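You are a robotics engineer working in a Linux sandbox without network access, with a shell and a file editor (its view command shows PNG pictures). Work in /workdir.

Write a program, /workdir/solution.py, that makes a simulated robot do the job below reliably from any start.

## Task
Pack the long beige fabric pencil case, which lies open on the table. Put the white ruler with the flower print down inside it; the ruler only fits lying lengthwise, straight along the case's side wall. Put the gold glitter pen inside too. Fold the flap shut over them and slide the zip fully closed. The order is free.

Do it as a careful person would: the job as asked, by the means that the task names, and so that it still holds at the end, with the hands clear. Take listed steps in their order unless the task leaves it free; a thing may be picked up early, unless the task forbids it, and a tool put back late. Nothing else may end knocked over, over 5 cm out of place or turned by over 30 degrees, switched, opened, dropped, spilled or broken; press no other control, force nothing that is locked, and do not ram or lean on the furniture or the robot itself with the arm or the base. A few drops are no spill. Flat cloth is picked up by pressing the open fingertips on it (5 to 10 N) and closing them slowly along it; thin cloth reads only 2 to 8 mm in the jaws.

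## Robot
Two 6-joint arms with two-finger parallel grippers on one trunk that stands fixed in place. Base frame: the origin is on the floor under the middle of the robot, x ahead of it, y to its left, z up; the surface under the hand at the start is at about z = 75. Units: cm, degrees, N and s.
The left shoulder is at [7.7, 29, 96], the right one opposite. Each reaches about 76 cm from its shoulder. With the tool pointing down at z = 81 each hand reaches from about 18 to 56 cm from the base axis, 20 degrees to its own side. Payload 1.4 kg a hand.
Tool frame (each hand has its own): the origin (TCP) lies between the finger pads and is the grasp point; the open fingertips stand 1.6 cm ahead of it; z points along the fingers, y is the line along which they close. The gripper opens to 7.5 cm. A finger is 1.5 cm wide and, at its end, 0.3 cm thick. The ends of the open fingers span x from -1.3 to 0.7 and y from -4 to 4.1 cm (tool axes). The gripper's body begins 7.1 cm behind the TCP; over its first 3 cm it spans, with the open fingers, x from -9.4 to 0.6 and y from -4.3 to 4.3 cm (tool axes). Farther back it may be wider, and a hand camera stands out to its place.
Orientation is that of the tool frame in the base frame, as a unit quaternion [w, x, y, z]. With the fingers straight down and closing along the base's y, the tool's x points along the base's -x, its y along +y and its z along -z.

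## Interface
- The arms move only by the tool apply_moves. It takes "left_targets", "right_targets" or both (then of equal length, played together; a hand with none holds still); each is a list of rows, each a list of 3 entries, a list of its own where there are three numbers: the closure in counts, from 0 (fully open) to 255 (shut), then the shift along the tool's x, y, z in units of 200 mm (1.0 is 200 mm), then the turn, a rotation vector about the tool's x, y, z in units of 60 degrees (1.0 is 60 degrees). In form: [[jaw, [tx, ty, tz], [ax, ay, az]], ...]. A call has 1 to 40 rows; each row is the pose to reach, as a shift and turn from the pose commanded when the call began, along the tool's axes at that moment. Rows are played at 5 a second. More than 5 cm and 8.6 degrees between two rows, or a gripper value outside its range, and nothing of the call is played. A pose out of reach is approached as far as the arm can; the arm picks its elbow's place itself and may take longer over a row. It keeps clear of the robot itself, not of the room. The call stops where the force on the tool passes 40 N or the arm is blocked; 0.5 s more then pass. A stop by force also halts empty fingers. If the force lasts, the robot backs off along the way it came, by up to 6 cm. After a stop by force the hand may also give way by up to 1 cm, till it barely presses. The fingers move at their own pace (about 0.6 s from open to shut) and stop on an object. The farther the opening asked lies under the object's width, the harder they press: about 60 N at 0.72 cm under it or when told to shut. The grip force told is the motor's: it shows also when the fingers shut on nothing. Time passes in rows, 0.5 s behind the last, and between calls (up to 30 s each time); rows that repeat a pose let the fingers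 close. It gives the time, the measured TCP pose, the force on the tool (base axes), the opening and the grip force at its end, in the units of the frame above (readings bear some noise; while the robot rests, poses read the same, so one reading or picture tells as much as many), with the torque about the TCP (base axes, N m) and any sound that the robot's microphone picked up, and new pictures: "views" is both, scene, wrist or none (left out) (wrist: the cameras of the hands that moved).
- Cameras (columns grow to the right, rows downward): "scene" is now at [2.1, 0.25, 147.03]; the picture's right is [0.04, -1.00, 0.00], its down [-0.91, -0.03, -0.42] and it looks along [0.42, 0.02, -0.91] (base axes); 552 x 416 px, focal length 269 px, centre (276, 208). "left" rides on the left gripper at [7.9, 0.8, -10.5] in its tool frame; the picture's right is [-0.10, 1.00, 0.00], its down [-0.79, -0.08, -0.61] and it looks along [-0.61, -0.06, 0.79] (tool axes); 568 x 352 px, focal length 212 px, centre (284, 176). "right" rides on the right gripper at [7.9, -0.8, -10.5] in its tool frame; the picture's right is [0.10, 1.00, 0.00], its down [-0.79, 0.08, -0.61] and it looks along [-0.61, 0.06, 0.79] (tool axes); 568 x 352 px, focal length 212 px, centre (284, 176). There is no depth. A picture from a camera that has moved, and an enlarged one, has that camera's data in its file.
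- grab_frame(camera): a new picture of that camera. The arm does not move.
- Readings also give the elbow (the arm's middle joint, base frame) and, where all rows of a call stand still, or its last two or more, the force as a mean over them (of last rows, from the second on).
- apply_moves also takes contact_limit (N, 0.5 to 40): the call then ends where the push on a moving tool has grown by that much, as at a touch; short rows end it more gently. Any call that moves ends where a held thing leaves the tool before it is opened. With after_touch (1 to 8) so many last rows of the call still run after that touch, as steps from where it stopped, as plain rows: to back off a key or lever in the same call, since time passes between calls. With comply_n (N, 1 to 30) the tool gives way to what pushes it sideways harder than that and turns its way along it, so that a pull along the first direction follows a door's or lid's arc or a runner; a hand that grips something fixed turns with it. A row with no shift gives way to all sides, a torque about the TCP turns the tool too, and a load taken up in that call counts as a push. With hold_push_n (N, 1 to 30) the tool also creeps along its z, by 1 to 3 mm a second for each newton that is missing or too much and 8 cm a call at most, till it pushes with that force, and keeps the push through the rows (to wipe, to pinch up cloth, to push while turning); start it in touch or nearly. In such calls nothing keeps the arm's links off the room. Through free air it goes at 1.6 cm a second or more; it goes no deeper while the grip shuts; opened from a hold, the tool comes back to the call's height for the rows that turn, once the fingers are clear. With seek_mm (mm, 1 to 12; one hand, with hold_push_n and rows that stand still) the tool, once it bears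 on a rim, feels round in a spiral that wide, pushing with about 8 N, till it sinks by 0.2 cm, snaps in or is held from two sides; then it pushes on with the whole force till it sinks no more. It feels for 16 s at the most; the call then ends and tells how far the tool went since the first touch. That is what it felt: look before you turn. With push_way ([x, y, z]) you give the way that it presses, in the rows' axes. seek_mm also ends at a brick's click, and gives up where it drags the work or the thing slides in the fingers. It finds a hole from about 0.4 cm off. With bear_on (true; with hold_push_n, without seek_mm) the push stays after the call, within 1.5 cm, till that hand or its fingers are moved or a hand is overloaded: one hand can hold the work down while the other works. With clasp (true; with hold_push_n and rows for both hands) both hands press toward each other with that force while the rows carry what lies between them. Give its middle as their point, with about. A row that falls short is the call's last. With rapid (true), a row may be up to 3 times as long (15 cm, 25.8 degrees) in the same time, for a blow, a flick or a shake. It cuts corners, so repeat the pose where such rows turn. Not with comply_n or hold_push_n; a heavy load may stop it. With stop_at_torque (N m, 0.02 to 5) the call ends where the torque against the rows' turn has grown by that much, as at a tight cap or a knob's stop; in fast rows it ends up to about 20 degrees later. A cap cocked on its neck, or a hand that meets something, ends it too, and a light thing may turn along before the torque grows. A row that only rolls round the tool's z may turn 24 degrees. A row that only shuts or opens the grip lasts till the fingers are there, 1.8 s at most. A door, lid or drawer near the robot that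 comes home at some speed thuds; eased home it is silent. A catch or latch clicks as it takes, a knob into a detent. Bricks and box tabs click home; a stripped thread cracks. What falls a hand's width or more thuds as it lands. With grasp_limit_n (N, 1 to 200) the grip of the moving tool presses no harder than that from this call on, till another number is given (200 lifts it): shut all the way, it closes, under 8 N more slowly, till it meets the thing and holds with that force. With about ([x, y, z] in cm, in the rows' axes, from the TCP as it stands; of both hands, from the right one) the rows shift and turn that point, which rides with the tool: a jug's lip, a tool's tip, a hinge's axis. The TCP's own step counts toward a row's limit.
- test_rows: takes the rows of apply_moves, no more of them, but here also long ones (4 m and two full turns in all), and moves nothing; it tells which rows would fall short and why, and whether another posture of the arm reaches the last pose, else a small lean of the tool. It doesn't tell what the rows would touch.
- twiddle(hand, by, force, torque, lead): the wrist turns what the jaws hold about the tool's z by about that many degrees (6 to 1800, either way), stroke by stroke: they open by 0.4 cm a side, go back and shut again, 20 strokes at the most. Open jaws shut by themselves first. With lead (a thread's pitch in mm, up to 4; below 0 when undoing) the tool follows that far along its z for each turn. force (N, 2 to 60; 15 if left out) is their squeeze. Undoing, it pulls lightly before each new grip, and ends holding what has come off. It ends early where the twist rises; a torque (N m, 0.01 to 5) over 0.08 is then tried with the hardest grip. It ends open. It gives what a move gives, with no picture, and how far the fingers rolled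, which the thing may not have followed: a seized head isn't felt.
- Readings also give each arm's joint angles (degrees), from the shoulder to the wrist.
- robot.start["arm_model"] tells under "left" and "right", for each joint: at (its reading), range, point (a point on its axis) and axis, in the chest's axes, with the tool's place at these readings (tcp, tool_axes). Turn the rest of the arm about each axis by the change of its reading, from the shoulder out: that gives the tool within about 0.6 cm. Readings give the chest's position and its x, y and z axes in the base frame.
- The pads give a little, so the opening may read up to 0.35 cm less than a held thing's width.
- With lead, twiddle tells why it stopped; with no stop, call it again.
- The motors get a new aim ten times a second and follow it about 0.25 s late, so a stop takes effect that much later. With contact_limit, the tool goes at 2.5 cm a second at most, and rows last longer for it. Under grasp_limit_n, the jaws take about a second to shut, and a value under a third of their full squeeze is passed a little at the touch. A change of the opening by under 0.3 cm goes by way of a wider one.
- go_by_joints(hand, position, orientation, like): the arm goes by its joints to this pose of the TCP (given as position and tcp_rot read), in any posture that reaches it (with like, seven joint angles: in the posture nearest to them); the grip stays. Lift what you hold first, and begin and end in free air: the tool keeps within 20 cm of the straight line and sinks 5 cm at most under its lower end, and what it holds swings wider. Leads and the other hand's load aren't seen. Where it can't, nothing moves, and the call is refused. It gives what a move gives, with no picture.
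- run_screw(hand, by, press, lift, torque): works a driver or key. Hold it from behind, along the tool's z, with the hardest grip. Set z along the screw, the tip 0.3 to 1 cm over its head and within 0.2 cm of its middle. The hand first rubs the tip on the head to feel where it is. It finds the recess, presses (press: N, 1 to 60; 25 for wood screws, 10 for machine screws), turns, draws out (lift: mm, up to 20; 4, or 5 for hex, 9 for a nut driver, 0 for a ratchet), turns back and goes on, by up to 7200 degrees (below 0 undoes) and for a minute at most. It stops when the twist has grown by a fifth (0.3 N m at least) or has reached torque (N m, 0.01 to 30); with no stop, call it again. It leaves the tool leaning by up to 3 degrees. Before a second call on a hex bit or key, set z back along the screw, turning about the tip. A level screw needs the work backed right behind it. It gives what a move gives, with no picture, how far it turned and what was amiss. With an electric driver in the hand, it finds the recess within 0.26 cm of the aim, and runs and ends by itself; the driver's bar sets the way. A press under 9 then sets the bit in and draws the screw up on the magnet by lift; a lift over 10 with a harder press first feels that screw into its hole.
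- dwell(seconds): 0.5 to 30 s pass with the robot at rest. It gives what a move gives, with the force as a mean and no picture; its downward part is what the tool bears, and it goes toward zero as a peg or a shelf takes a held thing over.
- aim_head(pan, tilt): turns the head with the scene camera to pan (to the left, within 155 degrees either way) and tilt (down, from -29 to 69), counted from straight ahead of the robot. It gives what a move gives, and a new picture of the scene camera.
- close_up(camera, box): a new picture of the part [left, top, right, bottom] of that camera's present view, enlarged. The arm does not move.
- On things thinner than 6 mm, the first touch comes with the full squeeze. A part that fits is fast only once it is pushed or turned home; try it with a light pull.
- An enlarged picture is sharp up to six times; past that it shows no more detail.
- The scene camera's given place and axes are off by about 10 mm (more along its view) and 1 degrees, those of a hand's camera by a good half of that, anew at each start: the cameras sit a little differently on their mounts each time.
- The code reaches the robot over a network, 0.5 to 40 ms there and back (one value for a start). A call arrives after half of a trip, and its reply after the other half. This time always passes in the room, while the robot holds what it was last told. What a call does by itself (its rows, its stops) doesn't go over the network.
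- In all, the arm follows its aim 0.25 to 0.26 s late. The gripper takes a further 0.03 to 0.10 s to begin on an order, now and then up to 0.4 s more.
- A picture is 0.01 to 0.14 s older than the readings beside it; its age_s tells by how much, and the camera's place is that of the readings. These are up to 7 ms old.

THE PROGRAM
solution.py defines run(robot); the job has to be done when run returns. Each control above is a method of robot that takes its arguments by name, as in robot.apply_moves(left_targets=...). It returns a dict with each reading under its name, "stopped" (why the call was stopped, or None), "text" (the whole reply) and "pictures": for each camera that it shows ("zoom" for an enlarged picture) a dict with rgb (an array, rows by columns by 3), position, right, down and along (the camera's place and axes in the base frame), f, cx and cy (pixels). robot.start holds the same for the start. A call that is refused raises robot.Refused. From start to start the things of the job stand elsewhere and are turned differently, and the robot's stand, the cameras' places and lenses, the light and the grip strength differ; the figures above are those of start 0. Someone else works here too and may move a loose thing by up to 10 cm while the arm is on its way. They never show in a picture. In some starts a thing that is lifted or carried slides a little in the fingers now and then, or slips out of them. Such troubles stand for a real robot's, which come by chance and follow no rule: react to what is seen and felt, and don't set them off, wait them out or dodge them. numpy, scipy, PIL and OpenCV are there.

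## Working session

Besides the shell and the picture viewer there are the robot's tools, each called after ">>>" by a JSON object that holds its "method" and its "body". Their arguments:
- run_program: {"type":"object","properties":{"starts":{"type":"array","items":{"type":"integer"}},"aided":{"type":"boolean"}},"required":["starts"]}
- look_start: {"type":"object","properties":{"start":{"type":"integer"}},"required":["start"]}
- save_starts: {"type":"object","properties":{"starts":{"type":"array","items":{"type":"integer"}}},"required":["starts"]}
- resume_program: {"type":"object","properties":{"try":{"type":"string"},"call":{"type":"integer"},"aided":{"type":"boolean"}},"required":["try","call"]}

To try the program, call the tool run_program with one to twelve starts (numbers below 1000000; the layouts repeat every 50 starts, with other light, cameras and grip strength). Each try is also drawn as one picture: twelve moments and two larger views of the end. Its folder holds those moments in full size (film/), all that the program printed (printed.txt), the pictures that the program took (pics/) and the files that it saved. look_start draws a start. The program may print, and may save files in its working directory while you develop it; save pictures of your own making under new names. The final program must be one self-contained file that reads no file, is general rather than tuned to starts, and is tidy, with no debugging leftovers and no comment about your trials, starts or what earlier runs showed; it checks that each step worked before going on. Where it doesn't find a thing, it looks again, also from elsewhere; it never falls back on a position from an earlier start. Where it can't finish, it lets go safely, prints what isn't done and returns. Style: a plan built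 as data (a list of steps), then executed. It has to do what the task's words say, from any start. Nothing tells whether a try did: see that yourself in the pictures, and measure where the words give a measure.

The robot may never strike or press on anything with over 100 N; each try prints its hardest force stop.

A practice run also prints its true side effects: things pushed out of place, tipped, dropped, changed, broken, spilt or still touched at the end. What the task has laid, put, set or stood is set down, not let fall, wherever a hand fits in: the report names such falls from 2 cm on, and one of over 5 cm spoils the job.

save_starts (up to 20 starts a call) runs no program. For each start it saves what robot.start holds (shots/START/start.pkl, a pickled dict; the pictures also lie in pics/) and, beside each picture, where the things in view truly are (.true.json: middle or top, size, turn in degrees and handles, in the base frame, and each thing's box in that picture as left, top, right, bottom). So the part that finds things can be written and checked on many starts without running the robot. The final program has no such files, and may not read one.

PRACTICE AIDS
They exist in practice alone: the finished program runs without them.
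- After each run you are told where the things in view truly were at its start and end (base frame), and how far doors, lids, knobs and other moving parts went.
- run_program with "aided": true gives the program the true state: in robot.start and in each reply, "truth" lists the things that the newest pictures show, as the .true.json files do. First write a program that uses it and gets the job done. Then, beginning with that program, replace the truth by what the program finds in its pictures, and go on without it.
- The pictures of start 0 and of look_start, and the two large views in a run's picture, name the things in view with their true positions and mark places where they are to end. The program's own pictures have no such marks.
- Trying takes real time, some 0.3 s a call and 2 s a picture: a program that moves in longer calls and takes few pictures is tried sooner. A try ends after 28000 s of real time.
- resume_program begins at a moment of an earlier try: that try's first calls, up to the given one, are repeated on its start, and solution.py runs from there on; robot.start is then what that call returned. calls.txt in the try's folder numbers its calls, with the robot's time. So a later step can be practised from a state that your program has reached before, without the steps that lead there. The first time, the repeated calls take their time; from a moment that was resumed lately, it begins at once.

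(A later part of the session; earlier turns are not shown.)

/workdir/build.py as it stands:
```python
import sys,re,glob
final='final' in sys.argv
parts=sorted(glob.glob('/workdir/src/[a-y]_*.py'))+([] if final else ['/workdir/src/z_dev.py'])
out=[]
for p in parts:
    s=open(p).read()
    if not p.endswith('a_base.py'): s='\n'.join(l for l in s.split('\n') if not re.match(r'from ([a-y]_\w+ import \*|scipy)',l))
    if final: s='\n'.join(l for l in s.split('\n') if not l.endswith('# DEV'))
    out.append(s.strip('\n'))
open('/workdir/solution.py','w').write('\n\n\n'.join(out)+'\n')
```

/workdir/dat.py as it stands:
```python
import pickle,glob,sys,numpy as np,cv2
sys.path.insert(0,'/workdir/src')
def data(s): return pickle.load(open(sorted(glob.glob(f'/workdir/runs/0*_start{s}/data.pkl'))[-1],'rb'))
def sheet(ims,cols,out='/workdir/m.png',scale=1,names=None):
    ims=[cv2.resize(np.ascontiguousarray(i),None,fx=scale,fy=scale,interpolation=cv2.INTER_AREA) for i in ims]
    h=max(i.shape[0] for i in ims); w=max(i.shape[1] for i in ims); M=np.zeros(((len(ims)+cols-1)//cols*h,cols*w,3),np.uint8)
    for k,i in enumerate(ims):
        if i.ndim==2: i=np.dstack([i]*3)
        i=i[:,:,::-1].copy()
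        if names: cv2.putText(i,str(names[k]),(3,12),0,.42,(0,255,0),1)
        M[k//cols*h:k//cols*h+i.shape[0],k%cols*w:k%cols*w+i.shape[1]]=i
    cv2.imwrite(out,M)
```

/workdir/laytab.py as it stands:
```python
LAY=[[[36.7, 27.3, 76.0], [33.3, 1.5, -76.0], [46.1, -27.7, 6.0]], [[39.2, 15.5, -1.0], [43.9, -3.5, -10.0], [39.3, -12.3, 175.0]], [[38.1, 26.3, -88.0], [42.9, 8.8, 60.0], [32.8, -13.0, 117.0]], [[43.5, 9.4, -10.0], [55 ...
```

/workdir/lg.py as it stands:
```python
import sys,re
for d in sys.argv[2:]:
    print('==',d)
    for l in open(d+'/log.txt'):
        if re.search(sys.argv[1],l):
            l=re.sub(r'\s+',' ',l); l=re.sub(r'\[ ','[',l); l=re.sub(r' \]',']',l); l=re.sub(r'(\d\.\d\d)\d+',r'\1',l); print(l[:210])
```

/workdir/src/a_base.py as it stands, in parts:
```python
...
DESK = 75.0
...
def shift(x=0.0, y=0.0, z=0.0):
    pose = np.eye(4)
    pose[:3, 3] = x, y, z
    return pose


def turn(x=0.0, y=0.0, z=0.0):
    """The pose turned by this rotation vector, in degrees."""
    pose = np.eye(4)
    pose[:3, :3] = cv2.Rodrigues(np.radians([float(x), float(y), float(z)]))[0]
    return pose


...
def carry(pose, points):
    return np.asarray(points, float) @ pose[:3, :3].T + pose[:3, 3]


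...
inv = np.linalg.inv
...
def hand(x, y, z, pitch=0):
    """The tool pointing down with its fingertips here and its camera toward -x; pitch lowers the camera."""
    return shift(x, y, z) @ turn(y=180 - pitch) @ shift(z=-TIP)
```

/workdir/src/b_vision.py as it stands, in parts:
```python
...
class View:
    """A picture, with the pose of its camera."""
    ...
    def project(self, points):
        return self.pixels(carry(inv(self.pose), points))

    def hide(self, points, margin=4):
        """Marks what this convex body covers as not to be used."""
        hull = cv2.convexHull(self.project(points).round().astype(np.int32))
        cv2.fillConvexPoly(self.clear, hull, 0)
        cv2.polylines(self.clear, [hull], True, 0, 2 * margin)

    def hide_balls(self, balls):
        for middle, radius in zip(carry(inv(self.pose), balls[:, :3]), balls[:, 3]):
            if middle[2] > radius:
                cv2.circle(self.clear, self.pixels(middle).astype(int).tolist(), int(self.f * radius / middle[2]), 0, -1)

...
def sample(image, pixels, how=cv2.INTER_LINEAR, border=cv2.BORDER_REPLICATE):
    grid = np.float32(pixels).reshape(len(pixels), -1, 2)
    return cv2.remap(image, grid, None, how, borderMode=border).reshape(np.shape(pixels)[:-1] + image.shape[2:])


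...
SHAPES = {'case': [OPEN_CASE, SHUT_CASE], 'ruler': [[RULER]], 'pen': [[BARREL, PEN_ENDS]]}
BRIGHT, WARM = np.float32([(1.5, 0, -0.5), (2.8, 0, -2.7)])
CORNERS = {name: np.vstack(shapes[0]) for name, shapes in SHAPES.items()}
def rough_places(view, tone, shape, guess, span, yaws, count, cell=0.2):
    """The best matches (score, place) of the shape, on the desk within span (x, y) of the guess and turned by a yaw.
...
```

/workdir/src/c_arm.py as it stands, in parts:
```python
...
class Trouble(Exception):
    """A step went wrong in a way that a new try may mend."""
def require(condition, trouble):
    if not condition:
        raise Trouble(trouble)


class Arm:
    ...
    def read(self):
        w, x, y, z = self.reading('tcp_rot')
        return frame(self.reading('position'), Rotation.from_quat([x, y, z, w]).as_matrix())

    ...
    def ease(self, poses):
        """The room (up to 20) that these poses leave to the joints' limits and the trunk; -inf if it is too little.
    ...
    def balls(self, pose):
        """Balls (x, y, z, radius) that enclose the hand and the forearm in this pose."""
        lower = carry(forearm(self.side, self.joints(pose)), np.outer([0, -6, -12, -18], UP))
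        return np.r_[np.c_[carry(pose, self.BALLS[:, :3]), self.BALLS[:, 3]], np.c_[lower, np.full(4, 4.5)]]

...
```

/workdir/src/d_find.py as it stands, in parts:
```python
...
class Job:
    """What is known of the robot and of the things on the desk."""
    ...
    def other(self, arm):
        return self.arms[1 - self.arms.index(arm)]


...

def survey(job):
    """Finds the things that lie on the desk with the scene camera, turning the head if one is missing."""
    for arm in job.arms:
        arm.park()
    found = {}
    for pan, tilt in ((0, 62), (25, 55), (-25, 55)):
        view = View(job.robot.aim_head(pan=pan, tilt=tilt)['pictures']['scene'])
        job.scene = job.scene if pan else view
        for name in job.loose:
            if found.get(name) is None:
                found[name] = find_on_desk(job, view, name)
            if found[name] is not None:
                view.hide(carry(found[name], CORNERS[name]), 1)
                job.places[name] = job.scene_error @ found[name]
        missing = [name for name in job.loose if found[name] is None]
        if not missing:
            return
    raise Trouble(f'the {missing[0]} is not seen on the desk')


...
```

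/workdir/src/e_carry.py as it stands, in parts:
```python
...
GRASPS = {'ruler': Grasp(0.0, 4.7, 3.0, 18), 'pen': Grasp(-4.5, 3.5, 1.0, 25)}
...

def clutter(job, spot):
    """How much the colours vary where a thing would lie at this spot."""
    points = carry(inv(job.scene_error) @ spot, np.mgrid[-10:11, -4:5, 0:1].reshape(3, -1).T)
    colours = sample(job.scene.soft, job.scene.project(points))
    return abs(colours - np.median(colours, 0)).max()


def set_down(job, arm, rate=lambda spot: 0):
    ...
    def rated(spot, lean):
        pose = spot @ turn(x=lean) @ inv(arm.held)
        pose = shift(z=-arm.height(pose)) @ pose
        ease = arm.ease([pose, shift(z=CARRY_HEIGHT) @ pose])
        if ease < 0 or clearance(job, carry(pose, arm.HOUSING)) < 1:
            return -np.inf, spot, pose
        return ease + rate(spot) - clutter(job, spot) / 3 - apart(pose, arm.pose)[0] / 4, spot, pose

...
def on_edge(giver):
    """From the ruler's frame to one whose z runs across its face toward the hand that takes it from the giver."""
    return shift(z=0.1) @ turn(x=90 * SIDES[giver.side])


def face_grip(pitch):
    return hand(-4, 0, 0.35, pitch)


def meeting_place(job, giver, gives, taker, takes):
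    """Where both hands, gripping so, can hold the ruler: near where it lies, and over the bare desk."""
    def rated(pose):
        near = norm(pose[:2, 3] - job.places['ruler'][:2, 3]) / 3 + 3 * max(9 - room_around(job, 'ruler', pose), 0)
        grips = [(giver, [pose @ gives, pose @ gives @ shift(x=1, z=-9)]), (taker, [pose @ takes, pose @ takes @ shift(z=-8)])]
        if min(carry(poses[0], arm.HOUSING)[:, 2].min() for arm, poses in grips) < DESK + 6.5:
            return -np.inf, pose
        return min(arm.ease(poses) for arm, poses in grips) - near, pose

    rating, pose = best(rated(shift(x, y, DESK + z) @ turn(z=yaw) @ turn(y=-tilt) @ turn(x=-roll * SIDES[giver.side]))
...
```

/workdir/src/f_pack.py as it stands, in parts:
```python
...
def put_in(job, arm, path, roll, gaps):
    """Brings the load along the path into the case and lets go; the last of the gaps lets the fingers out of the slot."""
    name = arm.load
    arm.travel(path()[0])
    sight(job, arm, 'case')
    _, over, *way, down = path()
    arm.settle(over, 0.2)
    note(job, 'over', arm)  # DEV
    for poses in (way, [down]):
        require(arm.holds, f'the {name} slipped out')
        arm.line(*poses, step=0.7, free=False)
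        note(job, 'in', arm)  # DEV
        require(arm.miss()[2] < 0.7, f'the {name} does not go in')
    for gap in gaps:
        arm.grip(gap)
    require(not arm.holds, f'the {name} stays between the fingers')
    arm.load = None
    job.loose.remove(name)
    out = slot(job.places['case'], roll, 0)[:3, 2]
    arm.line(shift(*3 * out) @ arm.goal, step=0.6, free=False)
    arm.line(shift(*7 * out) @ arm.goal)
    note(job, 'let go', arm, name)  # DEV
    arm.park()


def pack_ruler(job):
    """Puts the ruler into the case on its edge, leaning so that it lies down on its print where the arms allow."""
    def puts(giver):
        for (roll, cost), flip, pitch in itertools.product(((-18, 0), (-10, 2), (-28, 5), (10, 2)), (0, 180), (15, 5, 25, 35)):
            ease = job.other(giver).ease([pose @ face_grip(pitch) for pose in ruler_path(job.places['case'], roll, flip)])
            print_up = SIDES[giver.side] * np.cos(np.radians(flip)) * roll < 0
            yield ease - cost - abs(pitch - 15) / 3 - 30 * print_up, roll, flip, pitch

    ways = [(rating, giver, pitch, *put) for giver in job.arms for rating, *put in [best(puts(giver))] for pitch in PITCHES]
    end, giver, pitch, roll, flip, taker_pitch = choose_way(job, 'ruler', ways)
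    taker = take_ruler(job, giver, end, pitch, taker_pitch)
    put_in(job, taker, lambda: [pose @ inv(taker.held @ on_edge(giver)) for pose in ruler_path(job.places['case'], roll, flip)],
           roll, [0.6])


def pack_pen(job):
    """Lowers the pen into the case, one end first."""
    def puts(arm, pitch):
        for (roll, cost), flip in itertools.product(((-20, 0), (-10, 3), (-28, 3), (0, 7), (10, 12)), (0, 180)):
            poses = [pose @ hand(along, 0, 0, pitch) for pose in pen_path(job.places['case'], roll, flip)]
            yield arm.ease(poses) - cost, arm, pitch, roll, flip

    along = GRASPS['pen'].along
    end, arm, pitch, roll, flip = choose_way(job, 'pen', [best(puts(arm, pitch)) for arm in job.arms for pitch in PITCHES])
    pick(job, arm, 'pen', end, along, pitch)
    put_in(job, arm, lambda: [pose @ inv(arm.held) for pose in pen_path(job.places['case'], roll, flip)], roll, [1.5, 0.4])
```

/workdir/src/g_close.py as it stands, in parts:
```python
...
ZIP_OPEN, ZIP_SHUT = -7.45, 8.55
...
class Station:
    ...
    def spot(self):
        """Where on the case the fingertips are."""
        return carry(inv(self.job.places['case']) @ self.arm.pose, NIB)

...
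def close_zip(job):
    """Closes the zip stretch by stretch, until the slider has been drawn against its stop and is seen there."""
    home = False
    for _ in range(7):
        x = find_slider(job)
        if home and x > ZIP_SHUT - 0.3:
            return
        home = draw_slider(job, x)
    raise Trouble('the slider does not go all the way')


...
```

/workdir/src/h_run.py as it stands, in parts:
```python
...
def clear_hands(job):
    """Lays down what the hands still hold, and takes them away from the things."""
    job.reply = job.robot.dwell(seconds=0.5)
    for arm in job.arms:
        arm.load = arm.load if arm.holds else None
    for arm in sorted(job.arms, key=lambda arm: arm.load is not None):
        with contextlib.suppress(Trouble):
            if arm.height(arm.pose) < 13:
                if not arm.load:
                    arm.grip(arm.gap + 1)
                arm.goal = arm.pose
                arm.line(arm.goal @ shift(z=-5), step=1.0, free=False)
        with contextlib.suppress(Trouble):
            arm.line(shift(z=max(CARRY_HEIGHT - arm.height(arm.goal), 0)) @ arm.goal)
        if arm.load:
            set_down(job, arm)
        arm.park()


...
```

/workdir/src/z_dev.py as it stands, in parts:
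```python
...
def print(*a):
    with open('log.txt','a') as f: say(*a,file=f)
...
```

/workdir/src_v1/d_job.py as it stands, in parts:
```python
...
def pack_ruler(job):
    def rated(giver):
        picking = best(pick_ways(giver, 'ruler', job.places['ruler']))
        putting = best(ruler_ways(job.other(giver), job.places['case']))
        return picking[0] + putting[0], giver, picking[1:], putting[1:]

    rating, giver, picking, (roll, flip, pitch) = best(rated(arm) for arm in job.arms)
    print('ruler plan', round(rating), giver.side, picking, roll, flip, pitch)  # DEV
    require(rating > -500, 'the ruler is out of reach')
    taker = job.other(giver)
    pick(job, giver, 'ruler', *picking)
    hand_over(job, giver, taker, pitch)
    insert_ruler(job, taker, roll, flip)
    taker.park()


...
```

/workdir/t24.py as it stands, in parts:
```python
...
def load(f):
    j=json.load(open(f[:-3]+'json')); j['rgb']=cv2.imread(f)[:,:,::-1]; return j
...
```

```bash
cd /workdir && sed -n '/pen plan/,$p' runs/032_start201/log.txt | sed 's/  */ /g' | cut -c1-220 | head -60; tail -n +1 runs/032_start201/calls.txt | awk '$0 ~ /15[0-9]\.|16[0-9]\./' | cut -c1-200 | head -20
```

```text
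pen plan 40 180 right (0, -20, 0)
 sight pen r q 0.95 change [ 0.01 -0.14 -0.09] [ 0. 0.17 -0.31] err [-0.74 -0.1 0.14]
 sight pen r q 0.94 change [ 0.23 -0.05 0. ] [-0. -0.02 -0.51] err [-0.97 -0.06 0.14]
 [150s] gripped r gap 0.97 miss [-0.02 -0.07 0.71] | pen in case [-2.56 -9.69 0.6 ] z[0. 1.2] yaw 5 tilt 0 err(tool) [ 0.94 -0.28 -0.4 ] | case [-0.52 -0.31 0.07] -1 t0 flap 110.0 zip 16.0
 [152s] lifted r gap 0.97 miss [-0.07 0.02 -0.12] | pen in case [-2.67 -9.61 7.7 ] z[7.1 8.4] yaw 5 tilt 0 err(tool) [ 0.99 -0.28 -0.36] | case [-0.52 -0.31 0.07] -1 t0 flap 110.0 zip 16.0
 sight case r q 0.96 change [-0.44 -0.31 -0.05] [-0.13 0.33 -0.8 ] err [-0.09 -0.01 0.12]
 [155s] over r gap 0.97 miss [-0.07 0.03 0.1 ] | pen in case [-1.39 -2.48 6.9 ] z[4.9 8.8] yaw 3 tilt 23 err(tool) [ 0.94 -0.25 -0.62] | case [-0.07 -0. 0.12] 0 t0 flap 110.0 zip 16.0
 [157s] in r gap 0.97 miss [-0.01 -0.08 0.07] | pen in case [ 0.05 -1.41 4.2 ] z[2.2 6.2] yaw 3 tilt 23 err(tool) [ 1.16 -0.08 -0.47] | case [-0.07 -0. 0.12] 0 t0 flap 110.0 zip 16.0
 [158s] in r gap 0.97 miss [-0. -0.09 0.19] | pen in case [ 0.32 -1.26 3.3 ] z[1.3 5.2] yaw 3 tilt 23 err(tool) [ 0.91 -0.3 -0.6 ] | case [-0.07 -0. 0.12] 0 t0 flap 110.0 zip 16.0
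Trying to put the pen into the case: the pen stays between the fingers
 pen at [43.6 -4.2 76.1] in case [ 0.22 -0.67 1.1 ] z[0.5 1.7] yaw -1 tilt 0
set down pen 12 [ 46. -20.] 0 0
survey case [1.82]
survey pen [1.37, 1.35, 1.31]
survey pen [0.98, 0.96, 0.72]
survey pen [1.37, 1.25, 1.21]
survey pen [0.72, 0.89, 0.71]
survey pen [1.2, 1.14, 1.21]
survey pen [0.76, 1.07, 1.04]
Trying to put the pen into the case: the pen is not seen on the desk
 pen at [43.6 -4.2 76.1] in case [ 0.22 -0.67 1.1 ] z[0.5 1.7] yaw -1 tilt 0
survey case [1.83]
survey pen [1.38, 1.14, 1.38]
survey pen [1.0, 0.73, 0.69]
survey pen [1.36, 1.26, 1.38]
survey pen [0.96, 0.74, 0.68]
survey pen [1.26, 1.16, 1.27]
survey pen [0.77, 1.07, 0.93]
Trying to put the pen into the case: the pen is not seen on the desk
 pen at [43.6 -4.2 76.1] in case [ 0.22 -0.67 1.1 ] z[0.5 1.7] yaw -1 tilt 0
survey case [1.82]
survey pen [1.4, 1.39, 1.16]
pen plan 14 0 left (10, 10, 0)
 sight pen l q 0.60 change [ 4.76 -1.37 -0.09] [ 0.01 0.07 -1.41] err [-48.84 -17.36 0.58]
Trying to put the pen into the case: the pen is not where it was
 pen at [43.6 -4.2 76.1] in case [ 0.22 -0.67 1.1 ] z[0.5 1.7] yaw -1 tilt 0
survey case [1.82]
survey pen [1.4, 1.4, 1.22]
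survey pen [0.96, 0.99, 1.23]
survey pen [1.38, 1.24, 1.37]
survey pen [0.73, 0.71, 0.88]
survey pen [1.17, 1.25, 1.13]
survey pen [0.96, 1.07, 0.73]
Trying to put the pen into the case: the pen is not seen on the desk
 pen at [43.6 -4.2 76.1] in case [ 0.22 -0.67 1.1 ] z[0.5 1.7] yaw -1 tilt 0
survey case [1.83]
survey pen [1.39, 1.38, 1.15]
survey pen [0.98, 1.23, 0.67]
survey pen [1.36, 1.38, 1.26]
survey pen [0.94, 0.73, 1.1]
survey pen [1.27, 1.16, 1.12]
survey pen [1.0, 0.75, 1.01]
Trying to put the pen into the case: the pen is not seen on the desk
 pen at [43.6 -4.2 76.1] in case [ 0.22 -0.67 1.1 ] z[0.5 1.7] yaw -1 tilt 0
survey case [1.82]
survey pen [1.37, 1.36, 1.31]
survey pen [0.98, 0.72, 1.22]
survey pen [1.37, 1.25, 1.37]
survey pen [0.75, 0.72, 0.71]
survey pen [1.26, 1.18, 1.23]
93 151.8 s apply_moves
94 151.8 s test_rows
95 153.2 s apply_moves
96 153.2 s grab_frame
97 154.0 s test_rows
98 155.0 s apply_moves
99 155.0 s test_rows
100 156.9 s apply_moves
101 156.9 s test_rows
102 157.9 s apply_moves
103 157.9 s test_rows
104 159.0 s apply_moves
105 160.3 s apply_moves
106 160.3 s test_rows
107 161.3 s dwell
108 162.1 s apply_moves
109 163.6 s apply_moves
110 164.3 s apply_moves
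111 166.2 s apply_moves
112 167.5 s apply_moves
```

```bash
cd /workdir && python lg.py 'load |Trying|>>|let go|slider|ruler at' runs/032_start20[78] | cut -c1-190; python lg.py 'let go.*pen|pinched' runs/032_start2{17,00,02,04,05} | cut -c1-170
```

```text
== runs/032_start207
 load l q 0.83 change [0.04 0.01 -0.05] [0. 0.33 -0.28] err [-1.09 -0.68 0.15] 
 load r q 0.35 change [-0.19 0.55 0.15] [0.04 -0.49 4.5] err [-1.05 -1.27 -0.65] 
Trying to put the ruler into the case: the ruler is not seen in the hand 
 ruler at [45.9 17.7 83.7] in case [-21.46 -22.37 8.7] z[5.3 12.1] yaw -45 tilt 46 
 load l q 0.99 change [-0.11 0.01 -0.07] [-0.01 -0.25 -0.46] err [-1.2 -0.02 0.04] 
 load r q 1.00 change [-0.28 -0.23 -0.31] [-0.01 0.65 -0.3] err [-0.88 0.06 -0.24] 
 [192s] let go r gap 0.67 miss [0.16 0.2 -0.12] | ruler in case [0.03 -0.36 0.4] z[0.3 0.5] yaw 1 tilt 180 | case [1.12 0.09 -0.14] -0 t0 flap 110.0 zip 16.0 
 [228s] let go r gap 0.56 miss [0.1 -0.13 -0.09] | pen in case [0.3 0.75 1.] z[0.1 1.8] yaw -1 tilt 135 | case [0.94 0.12 -0.26] -0 t0 flap 110.0 zip 16.0 
 slider -7.20 true -7.45 sign 0.21 17.07 
 slider 1.00 true 0.75 sign 0.09 6.68 
 slider 8.55 true 8.55 sign 0.06 4.71 
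== runs/032_start208
 load l q 0.74 change [-0.08 -0.01 -0.05] [-0. 2.08 -0.05] err [0.66 -0.47 -0.2] 
 >> stopped in row 2 (left hand): the held thing left the tool; the commanded pose is now the measured one [] 
 load r q 0.44 change [-0.02 0.75 0.04] [0.02 -0.04 6.71] err [0.56 -1.34 -0.33] 
Trying to put the ruler into the case: the ruler is not seen in the hand 
 ruler at [47.4 17.4 83.3] in case [-29.28 10.02 8.3] z[5.3 11.4] yaw 83 tilt 46 
 load l q 0.86 change [-0.11 -0.01 0.04] [-0. 0.86 0.05] err [0.37 -0.63 -0.14] 
 load r q 0.87 change [-0.25 -0.06 0.04] [-0. -0.13 0.2] err [0.41 -0.63 -0.29] 
 [190s] let go r gap 0.70 miss [0.1 0.14 0.17] | ruler in case [0.17 -1.19 1.7] z[0.3 3.] yaw 0 tilt 123 | case [0.08 0.34 0.02] -1 t0 flap 110.0 zip 16.0 
 [228s] let go r gap 0.31 miss [0.09 -0.04 0.08] | pen in case [-0.26 1.28 0.8] z[0.3 1.4] yaw -1 tilt 90 | case [0.15 0.31 -0.1] 0 t0 flap 110.0 zip 16.0 
 slider -7.05 true -7.45 sign 0.28 7.33 
 slider 8.40 true 0.46 sign 0.10 2.02 
 slider 0.95 true 0.46 sign 0.15 1.38 
 slider 0.90 true 0.46 sign 0.15 1.20 
 slider 0.90 true 0.46 sign 0.15 1.20 
Trying to close the zip: the slider is not seen 
 slider 0.85 true 0.46 sign 0.18 4.40 
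 slider 1.90 true 8.55 sign 0.02 0.98 
 slider 8.30 true 8.55 sign 0.10 2.37 
 slider 8.25 true 8.55 sign 0.20 4.47 
 slider 1.85 true 8.55 sign 0.03 0.99 
 slider 8.35 true 8.55 sign 0.11 2.04 
 slider 8.30 true 8.55 sign 0.23 3.61 
== runs/032_start217
 [175s] let go r gap 0.53 miss [-0.07 -0.04 -0.3] | pen in case [-0.94 -0.64 1.1] z[0.5 1.7] yaw 2 tilt 0 | case [-1.13 -0.22 -0.13] -0 t0 flap 110.0 zip 16.0 
 [261s] pinched [-7.13 -0. 4.] from 3.77 r gap 0.48 miss [-0.02 0.07 0.03] | case [-1.11 -0.14 -0.04] 0 t0 flap -0.0 zip 16.0 
 [338s] pinched [0.46 0.09 3.91] from 3.69 l gap 0.44 miss [-0.06 -0.1 0.02] | case [-0.78 -0.49 -0.09] -0 t0 flap -0.0 zip 8.14 
== runs/032_start200
 [172s] let go r gap 0.47 miss [-0.1 0.11 0.01] | pen in case [-0.9 -1.12 1.1] z[0.5 1.7] yaw -3 tilt 0 | case [-0.29 0.5 -0.09] -0 t0 flap 110.0 
 [275s] pinched [-6.92 0.18 3.94] from 3.70 l gap 0.39 miss [0.24 -0.22 0.04] | case [-0.19 0.44 -0.01] 1 t0 flap -0.0 zip 15.99 
 [340s] pinched [0.88 0.17 3.96] from 3.67 r gap 0.43 miss [0.15 0.11 0.09] | case [-0.29 0.45 -0.05] -0 t0 flap -0.0 zip 7.85 
== runs/032_start202
 [172s] let go l gap 0.56 miss [0.27 -0.05 -0.23] | pen in case [-0.2 -1.41 0.9] z[0.3 1.5] yaw 0 tilt 0 | case [0.08 -0.38 0.12] -0 t0 flap 110.0 zip 16.0 
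 [275s] pinched [-6.99 -0.06 4.54] from 3.97 r gap 0.40 miss [0.14 0.13 0.37] | case [0.04 -0.64 0.14] 0 t0 flap -0.0 zip 16.0 
 [338s] pinched [0.82 -0.02 3.96] from 3.81 l gap 0.44 miss [0.05 0.05 -0.05] | case [0.1 -0.54 0.07] -0 t0 flap -0.0 zip 7.92 
== runs/032_start204
 [166s] let go r gap 0.31 miss [-0.11 0.02 -0.47] | pen in case [0. 0.99 0.8] z[0.3 1.4] yaw 1 tilt 90 | case [-1.52 0.47 0.03] -1 t0 flap 110.0 zip 16.0 
 [251s] pinched [-6.92 -0.1 4.31] from 3.89 r gap 0.38 miss [0.22 0.09 0.22] | case [-1.62 0.41 0.11] -1 t0 flap 0.1 zip 16.0 
 [317s] pinched [0.53 0.12 3.98] from 4.05 l gap 0.50 miss [-0.13 0.03 0.01] | case [-1.29 0.51 0.02] -0 t0 flap -0.0 zip 8.15 
== runs/032_start205
 [213s] let go l gap 0.50 miss [0.01 0.08 -0.31] | pen in case [0.28 0.88 0.8] z[0.3 1.4] yaw 1 tilt 90 | case [-1.99 -0.3 -0.24] -1 t0 flap 110.0 
 [295s] pinched [-7.25 -0.1 4.18] from 4.20 r gap 0.49 miss [0.07 0.06 0.05] | case [-1.95 -0.09 0.4] 0 t0 flap -0.0 zip 16.0 
 [354s] pinched [0.87 -0.05 3.98] from 3.80 l gap 0.46 miss [0.04 0.03 -0.02] | case [-1.8 -0.67 0.23] -0 t0 flap -0.0 zip 7.75 
```

```bash
cd /workdir && python - <<'E'
import cv2,numpy as np,glob
fs=['runs/032_start207/v02_load.jpg','runs/032_start207/v03_load.jpg','runs/032_start208/v02_load.jpg','runs/032_start208/v03_load.jpg']
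ims=[cv2.imread(f) for f in fs]
cv2.imwrite('m.png',np.vstack([np.hstack(ims[:2]),np.hstack(ims[2:])]))
E
grep -h "survey pen" runs/03[12]*/log.txt | grep -v "^--" | head -0; for d in runs/029* runs/03[12]*; do echo -n "$d: "; grep -m3 "^survey" $d/log.txt | tr '\n' ' '; echo; done | sed 's/survey //g'
```

```text
runs/029_start103: case [1.74] ruler [1.84] pen [1.57, 1.53, 1.41] 
runs/029_start106: case [1.71] ruler [1.85] pen [1.56, 1.42, 1.5] 
runs/029_start111: case [1.69, 1.27, 1.61] ruler [1.85] pen [1.67, 1.48, 1.33] 
runs/029_start136: case [1.63, 1.61, 1.19] ruler [1.86] pen [1.65, 1.61, 1.52] 
runs/029_start142: case [1.78] ruler [1.85] pen [1.56, 1.48, 1.21] 
runs/029_start160: case [1.62, 1.2, 1.05] ruler [1.77] pen [1.66, 1.62, 1.46] 
runs/029_start170: case [1.59, 1.57, 1.54] ruler [1.82] pen [1.61, 1.58, 1.44] 
runs/029_start182: case [1.01, 0.99, 0.98] case [1.07, 0.99, 0.9] ruler [1.73] 
runs/031_start106: case [1.72] ruler [1.85] pen [1.55, 1.55, 1.5] 
runs/031_start111: case [1.7, 1.64, 1.62] ruler [1.84] pen [1.67, 1.6, 1.6] 
runs/031_start164: case [1.8] ruler [1.84] pen [1.6, 1.54, 1.55] 
runs/031_start165: case [1.66, 1.21, 1.19] ruler [1.83] pen [1.6, 1.53, 1.52] 
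runs/031_start167: case [1.69, 1.66, 1.12] ruler [1.85] pen [1.37, 1.42, 1.34] 
runs/031_start168: case [1.66, 1.15, 1.12] ruler [1.85] pen [1.47, 1.44, 1.41] 
runs/031_start169: case [1.66, 1.51, 1.49] ruler [1.78] pen [1.63, 1.59, 1.55] 
runs/031_start182: case [1.49, 1.18, 1.17] ruler [1.73] pen [1.62, 1.57, 1.55] 
runs/032_start200: case [1.76] ruler [1.83] pen [1.52, 1.49, 1.47] 
runs/032_start201: case [1.79] ruler [1.85] pen [1.62, 1.54, 1.55] 
runs/032_start202: case [1.77] ruler [1.84] pen [1.58, 1.53, 1.48] 
runs/032_start204: case [1.71] ruler [1.87] pen [1.62, 1.58, 1.5] 
runs/032_start205: case [1.69, 1.18, 1.6] ruler [1.86] pen [1.64, 1.64, 1.61] 
runs/032_start207: case [1.67, 1.52, 1.17] ruler [1.84] pen [1.63, 1.62, 1.53] 
runs/032_start208: case [1.81] ruler [1.77] pen [1.52, 1.5, 1.48] 
runs/032_start217: case [1.58, 1.53, 1.07] ruler [1.74] pen [1.54, 1.49, 1.49] 
```

View /workdir/m.png

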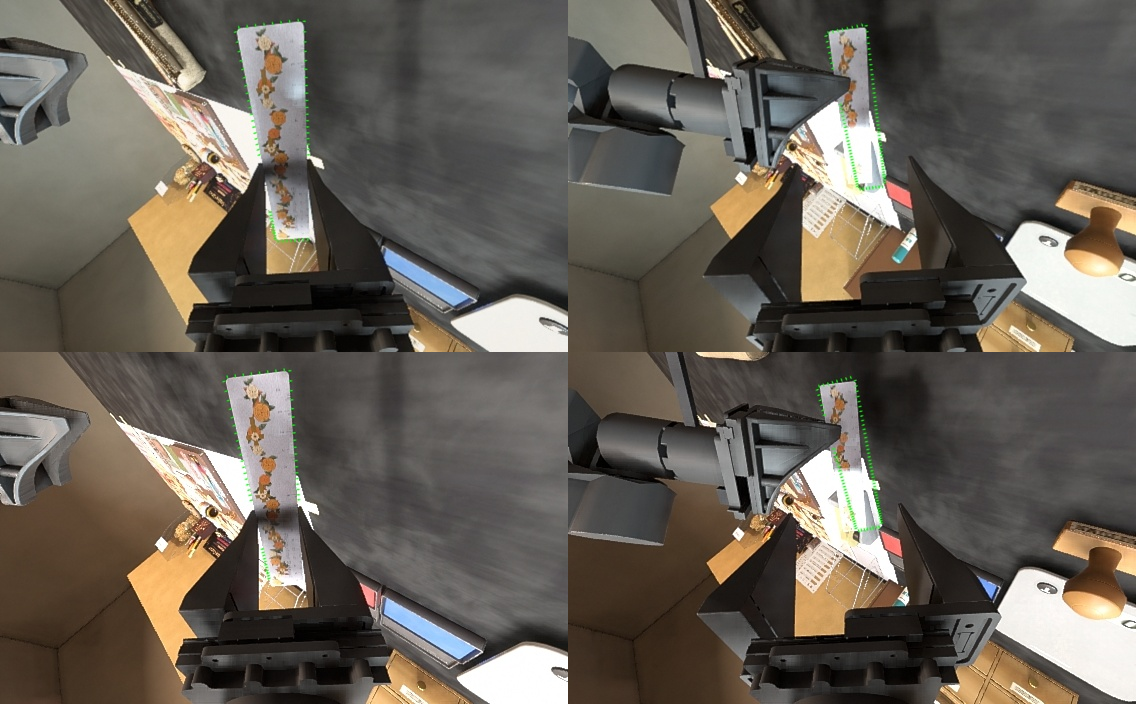

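```bash
cd /workdir && ls runs/032_start201/pics | head -12; cat t24.py | head -40; ls shots | wc -l
```

```text
000_left.json
000_left.png
000_right.json
000_right.png
000_scene.json
000_scene.png
004_scene.json
004_scene.png
005_zoom.json
005_zoom.png
006_zoom.json
006_zoom.png
from dat import *
from b_vision import *
import json
def load(f):
    j=json.load(open(f[:-3]+'json')); j['rgb']=cv2.imread(f)[:,:,::-1]; return j
def draw(view,shape,pose,col=(0,255,0),im=None):
    rel=inv(view.pose)@pose; P,n=outline(view,rel,shape,.4); u=view.pixels(carry(rel,P)); im=view.rgb.astype(np.uint8).copy() if im is None else im
    for p,k in zip(u,n): cv2.line(im,tuple((p*16).astype(int)),tuple(((p+k*2.5)*16).astype(int)),col,1,cv2.LINE_AA,4)
    return im
if __name__=='__main__':
    d='/workdir/runs/029_start182/pics/'; v=View(load(d+'004_scene.png'))
    c=sorted([p for yy in (-30,0,30) for p in rough_places(v,OPEN_CASE,shift(42,yy,75),(20,15),np.arange(0,360,6),3,.3)],key=lambda p:-p[0])[:3]
    ims=[]
    for k,(s,g) in enumerate(c):
        z=View(load(d+f'00{5+k}_zoom.png')); q,p=refine(z,OPEN_CASE,g,[1,1,.01,.01,.01,4]); print(s,g[:2,3],np.degrees(np.arctan2(g[1,0],g[0,0])),q,p[:2,3])
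        ims.append(draw(z,OPEN_CASE,p,im=draw(z,OPEN_CASE,g,(255,0,0)))[60:340])
        if k==0: ims.append((z.likeness(OPEN_CASE,inv(z.pose)@g)*255).astype(np.uint8)[60:340])
    sheet(ims,2)
50
```

```bash
cd /workdir && cat > t26.py <<'E'
from t24 import *
import laytab,re
seen=set()
for d in sorted(glob.glob('runs/0[23]*_start*'))[::-1]:
    s=int(d.split('start')[1])
    if s in seen: continue
    fs=[f for f in sorted(glob.glob(d+'/pics/*_scene.png')) if not f.endswith('000_scene.png')]
    if not fs or len(glob.glob(d+'/pics/*_zoom.png'))<3: continue
    seen.add(s)
    v=View(load(fs[0])); R,C,P=laytab.LAY[s%50]
    v.hide(carry(shift(C[0],C[1],75)@turn(z=C[2]),CORNERS['case']),4); v.hide(carry(shift(R[0],R[1],75)@turn(z=R[2]+90*0),CORNERS['ruler']),4)
    out=[]
    for tone in (BRIGHT,WARM,np.float32((2.5,0,-2))):
        c=[p for y in (-30,0,30) for p in rough_places(v,tone,SHAPES['pen'][0],shift(42,y,75),(20,15),np.arange(0,180,4),5,.3)]
        near=lambda p,Q,r: np.hypot(p[0,3]-Q[0],p[1,3]-Q[1])<r
        t=max([a for a,p in c if near(p,P,3)],default=0)
        f=max([(a,tuple(p[:2,3].round())) for a,p in c if not near(p,P,8) and not near(p,C,9) and not near(p,R,8)])
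        out.append(f'{t:.2f} {f[0]:.2f} {int(f[1][0]):3d},{int(f[1][1]):3d}')
    print(s,' | '.join(out),flush=True)
E
timeout 570 python t26.py
```

```text
217 0.65 0.48  25, 41 | 0.60 0.38  25, 41 | 0.65 0.42  25, 41
208 0.49 0.40  52,-32 | 0.39 0.43  53,-17 | 0.46 0.41  53,-18
207 0.65 0.43  59, 10 | 0.59 0.28  56, 42 | 0.64 0.34  58, 10
205 0.69 0.48  58,-23 | 0.62 0.38  62,-10 | 0.67 0.42  25, 45
204 0.69 0.54  59,-28 | 0.69 0.51  59,-27 | 0.70 0.49  60,-27
202 0.65 0.44  57,-38 | 0.66 0.36  60,-17 | 0.67 0.36  24, 44
201 0.68 0.51  25, 39 | 0.62 0.37  62,-16 | 0.66 0.38  25, 34
200 0.57 0.47  62,-24 | 0.57 0.36  58,-12 | 0.59 0.36  58,-12
182 0.71 0.54  62,-30 | 0.68 0.48  62,-29 | 0.71 0.46  62,-29
169 0.67 0.38  61, 16 | 0.68 0.40  59,-11 | 0.69 0.38  59,-11
168 0.64 0.50  56,-35 | 0.61 0.37  26, 39 | 0.64 0.40  26, 37
167 0.65 0.41  25, 38 | 0.65 0.36  25, 43 | 0.66 0.37  25, 45
165 0.67 0.35  58, -8 | 0.58 0.45  61,-22 | 0.64 0.38  60, -8
164 0.64 0.50  25, 44 | 0.62 0.36  60,-20 | 0.64 0.38  25, 40
111 0.71 0.40  24, 44 | 0.63 0.46  24, 43 | 0.68 0.45  24, 42
106 0.62 0.42  60, 14 | 0.60 0.42  61,-24 | 0.63 0.36  57,-12
170 0.64 0.43  26, 44 | 0.54 0.36  60,-10 | 0.60 0.37  26, 45
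160 0.69 0.40  61, 12 | 0.68 0.35  62,-13 | 0.70 0.40  62,-13
142 0.62 0.48  61,-23 | 0.63 0.48  62,-23 | 0.64 0.37  59,-12
136 0.68 0.45  30, 38 | 0.46 0.43  23, 44 | 0.61 0.43  23, 44
103 0.67 0.43  30, 32 | 0.59 0.44  24, 42 | 0.65 0.43  24, 42
153 0.68 0.37  24, 44 | 0.52 0.46  24, 38 | 0.63 0.43  23, 42
152 0.67 0.50  25, 41 | 0.67 0.37  62,-17 | 0.68 0.41  24, 43
141 0.67 0.31  24, 28 | 0.59 0.37  24, 45 | 0.65 0.32  24, 45
128 0.68 0.44  52,-25 | 0.63 0.40  61,-16 | 0.67 0.34  61,-17
131 0.71 0.48  29, 41 | 0.64 0.44  23, 40 | 0.68 0.41  23, 40
159 0.66 0.51  26, 40 | 0.66 0.38  25, 42 | 0.68 0.42  26, 40
127 0.65 0.50  26, 44 | 0.54 0.37  26, 45 | 0.61 0.44  26, 45
114 0.65 0.50  25, 40 | 0.65 0.39  62,-22 | 0.66 0.41  25, 39
113 0.68 0.51  25, 41 | 0.66 0.37  24, 44 | 0.68 0.42  24, 43
109 0.67 0.54  26, 39 | 0.64 0.37  25, 41 | 0.66 0.43  26, 39
104 0.68 0.54  61,-31 | 0.69 0.28  62,  7 | 0.70 0.52  61,-30
102 0.67 0.48  27, 44 | 0.65 0.47  22, 43 | 0.67 0.45  22, 43
108 0.61 0.47  61,-29 | 0.48 0.38  57,-16 | 0.58 0.31  58, 11
112 0.68 0.49  60,-19 | 0.61 0.41  60,-18 | 0.66 0.40  61,-19
110 0.59 0.49  50,-34 | 0.62 0.49  59,-26 | 0.62 0.51  60,-26
107 0.67 0.53  61,-29 | 0.66 0.52  60,-29 | 0.68 0.56  61,-29
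105 0.68 0.54  26, 44 | 0.62 0.36  26, 45 | 0.66 0.42  26, 44
101 0.68 0.47  56,-36 | 0.63 0.38  62,-16 | 0.66 0.39  24, 42
```

```bash
cd /workdir && python - <<'E'
from dat import *
L=[e for e in pickle.load(open('runs/032_start208/log.pkl','rb')) if e['kind']=='slider']
from b_vision import *
ims=[]
for e in L[1:4]+L[5:8]:
    im=e['rgb'].copy()
    for x,c in ((e['x'],(255,0,0)),(8.55-e['zip'],(0,255,0))):
        p=carry(inv(e['cam'])@e['pose'],[x,0,4.65]); u=p[:2]/p[2]*e['f']+e['centre']
        cv2.drawMarker(im,(int(u[0]),int(u[1])-22),c,cv2.MARKER_TRIANGLE_DOWN,8)
    ims.append(im[60:300])
sheet(ims,2)
E
```

```text
(no output)
```

View /workdir/m.png

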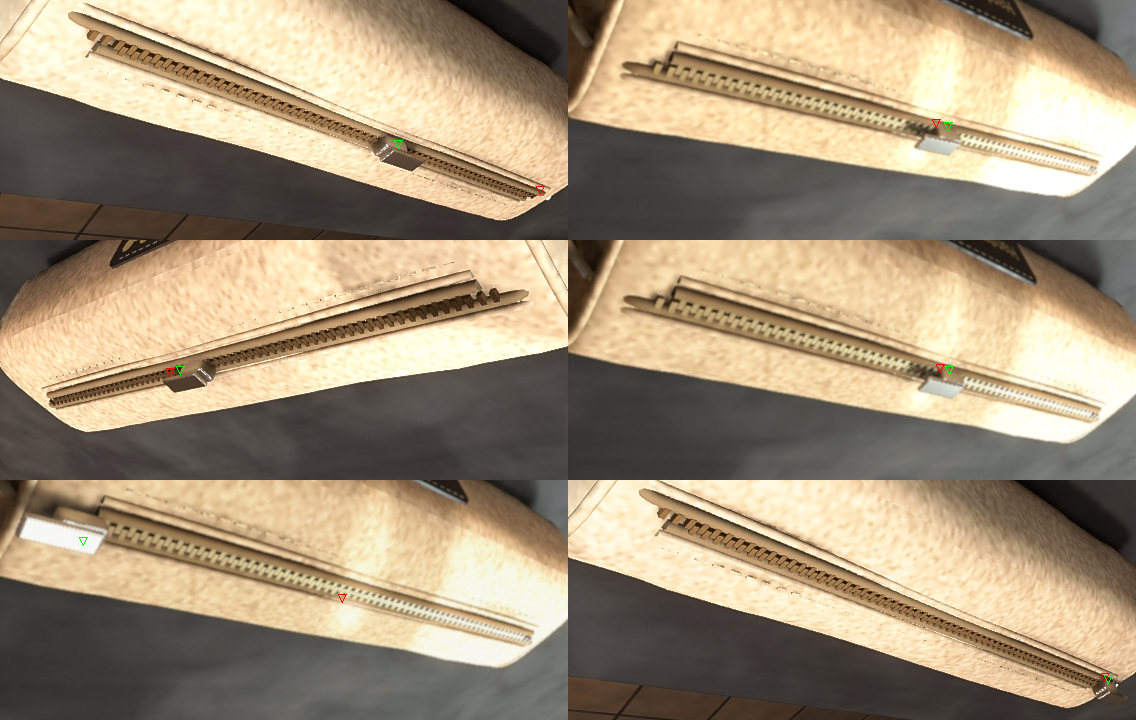

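```bash
cd /workdir && python - <<'E'
def sub(p,a,b):
    s=open(p).read(); assert s.count(a)==1,(p,a,s.count(a)); open(p,'w').write(s.replace(a,b))
sub('src/f_pack.py',"require(not arm.holds, f'the {name} stays between the fingers')","require(abs(arm.gap - arm.width) > 0.12, f'the {name} stays between the fingers')")
sub('src/f_pack.py',"[1.5, 0.4]","[1.5, 0.35]")
sub('src/g_close.py',"x > ZIP_SHUT - 0.3","x > ZIP_SHUT - 0.45")
sub('src/d_find.py',"""        job.scene = job.scene if pan else view
""","""        job.scene = job.scene if pan else view
        for arm in job.arms:
            view.hide_balls(arm.balls(arm.pose))
""")
sub('src/e_carry.py','''def clutter(job, spot):
    """How much the colours vary where a thing would lie at this spot."""
    points = carry(inv(job.scene_error) @ spot, np.mgrid[-10:11, -4:5, 0:1].reshape(3, -1).T)
    colours = sample(job.scene.soft, job.scene.project(points))
    return abs(colours - np.median(colours, 0)).max()
''','''def clutter(job, spot, eye=None):
    """How much the desk's colours stand out at and around a thing in this spot: under it, or behind it for the eye."""
    points = carry(spot, np.mgrid[-10:11, -4:5, 0:1].reshape(3, -1).T)
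    if eye is not None:
        points = eye + (points - eye) * (eye[2] - DESK) / np.maximum(eye[2] - points[:, 2:], 0.1)
    colours = sample(job.scene.soft, job.scene.project(carry(inv(job.scene_error), points)))
    return abs(colours - np.median(colours, 0)).max(1)
''')
sub('src/e_carry.py',"clutter(job, spot) / 3","clutter(job, spot).max() / 3")
sub('src/e_carry.py',"""        return min(arm.ease(poses) for arm, poses in grips) - near, pose
""","""        behind = clutter(job, pose, (grips[0][1][1] @ giver.mount)[:3, 3]).mean()
        return min(arm.ease(poses) for arm, poses in grips) - near - behind / 4, pose
""")
E
grep -h "^meeting" runs/032*/log.txt | cut -c1-90; cat > t27.py <<'E'
from t24 import *
import laytab
from h_run import *
import builtins
class R: pass
for d in sorted(glob.glob('runs/032*')):
    s=int(d.split('start')[1]); r=R(); r.start=pickle.load(open(f'shots/{s%50}/start.pkl','rb'))
    job=Job(r); Ru,C,P=laytab.LAY[s%50]
    job.places={n:shift(q[0],q[1],75)@turn(z=q[2]) for n,q in (('ruler',Ru),('case',C),('pen',P))}
    job.scene=View(load([f for f in sorted(glob.glob(d+'/pics/*_scene.png'))][1]))
    l=[x for x in open(d+'/log.txt') if x.startswith('ruler plan')][0]; side=l.split()[4]; pitch,roll,flip,tp=eval(l[l.index('('):])
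    giver=job.arms[side=='right']; taker=job.other(giver)
    m=meeting_place(job,giver,hand(0,0,0,pitch),taker,on_edge(giver)@face_grip(tp))
    print('     behind',clutter(job,m,(m@hand(0,0,0,pitch)@shift(x=1,z=-9)@giver.mount)[:3,3]).mean())
E
python t27.py
```

```text
meeting 19.054197144076205 [37.  30.  83.5] [-33.  -6.  19.] room 18.2374282296859
meeting 18.89300986632263 [37.  18.  83.5] [-33.  -6.  19.] room 18.551956830842645
meeting 19.183778907055636 [37.  24.  83.5] [-33.  -6.  19.] room 10.708236275123614
meeting 17.93168356587966 [37.  18.  83.5] [-45.  -8.  19.] room 25.429623284886638
meeting 17.75114478851002 [37.  12.  83.5] [-47.   6.  25.] room 9.406014838752894
meeting 19.58275104023487 [37.  12.  83.5] [-47.   6.  25.] room 9.41865781337595
meeting 19.316606486466284 [47.  18.  83.5] [-45. -14.  -6.] room 25.924338203730372
meeting 18.88588268545862 [37.  18.  83.5] [-47.   6.  25.] room 27.512489798987254
meeting 19.80277423947142 [47.  18.  83.5] [-45. -14.  -6.] room 20.465136984104085
meeting 19.721655353527133 [37.  12.  83.5] [-47.   6.  25.] room 11.922827246311856
meeting 18.480190348366357 [37.   6.  83.5] [-33.  -6.  19.] room 9.325117818561926
meeting 15.570907637919657 [37.  30.  83.5] [-33.  -6.  19.] room 18.09960164834781
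     behind 14.094215
meeting 13.025411521839558 [37.  12.  83.5] [-35.   9.  24.] room 12.925271006587323
     behind 22.386347
meeting 13.841027358373623 [37.  30.  83.5] [-33.  -6.  19.] room 16.80239456993087
     behind 19.489155
meeting 13.88893841490906 [37.  18.  83.5] [-33.  -6.  19.] room 25.791547275630037
     behind 14.507558
meeting 13.208472484190143 [37.  12.  83.5] [-35.   9.  24.] room 10.319405601133612
     behind 20.5342
meeting 12.780477613550012 [37.  30.  83.5] [-33.  -6.  19.] room 38.9747453132159
     behind 5.321821
meeting 10.591547444726151 [37.  30.  83.5] [-33.  -6.  19.] room 29.967013806223296
     behind 16.360144
meeting 13.254628529408514 [37.  12.  83.5] [-35.   9.  24.] room 15.791551581973808
     behind 19.339497
```

```bash
cd /workdir && python - <<'E'
def sub(p,a,b):
    s=open(p).read(); assert s.count(a)==1,(p,a,s.count(a)); open(p,'w').write(s.replace(a,b))
sub('src/h_run.py',"""        arm.load = arm.load if arm.holds else None
""","""        if arm.load and not arm.holds:
            job.places[arm.load], arm.load = arm.pose @ arm.held, None
""")
sub('src/d_find.py',"""    raise Trouble(f'the {missing[0]} is not seen on the desk')
""","""    name = missing[0]
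    require(name != 'case' and name in job.places and over_slot(job, job.places[name]), f'the {name} is not seen on the desk')
    print(f'The {name} fell at the opening of the case and is not on the desk: it is taken to be inside.')
    job.loose.remove(name)
""")
sub('src/d_find.py',"""def survey(job):""","""def over_slot(job, pose):
    return (abs((inv(job.places['case']) @ pose)[:2, 3] - [0, -1]) < 3).all()


def survey(job):""")
sub('src/f_pack.py',"""    ways = [(rating, giver, pitch, *put)""","""    if 'ruler' not in job.loose:
        return
    ways = [(rating, giver, pitch, *put)""")
sub('src/f_pack.py',"""    along = GRASPS['pen'].along
""","""    if 'pen' not in job.loose:
        return
    along = GRASPS['pen'].along
""")
E
python build.py
```

```text
(no output)
```

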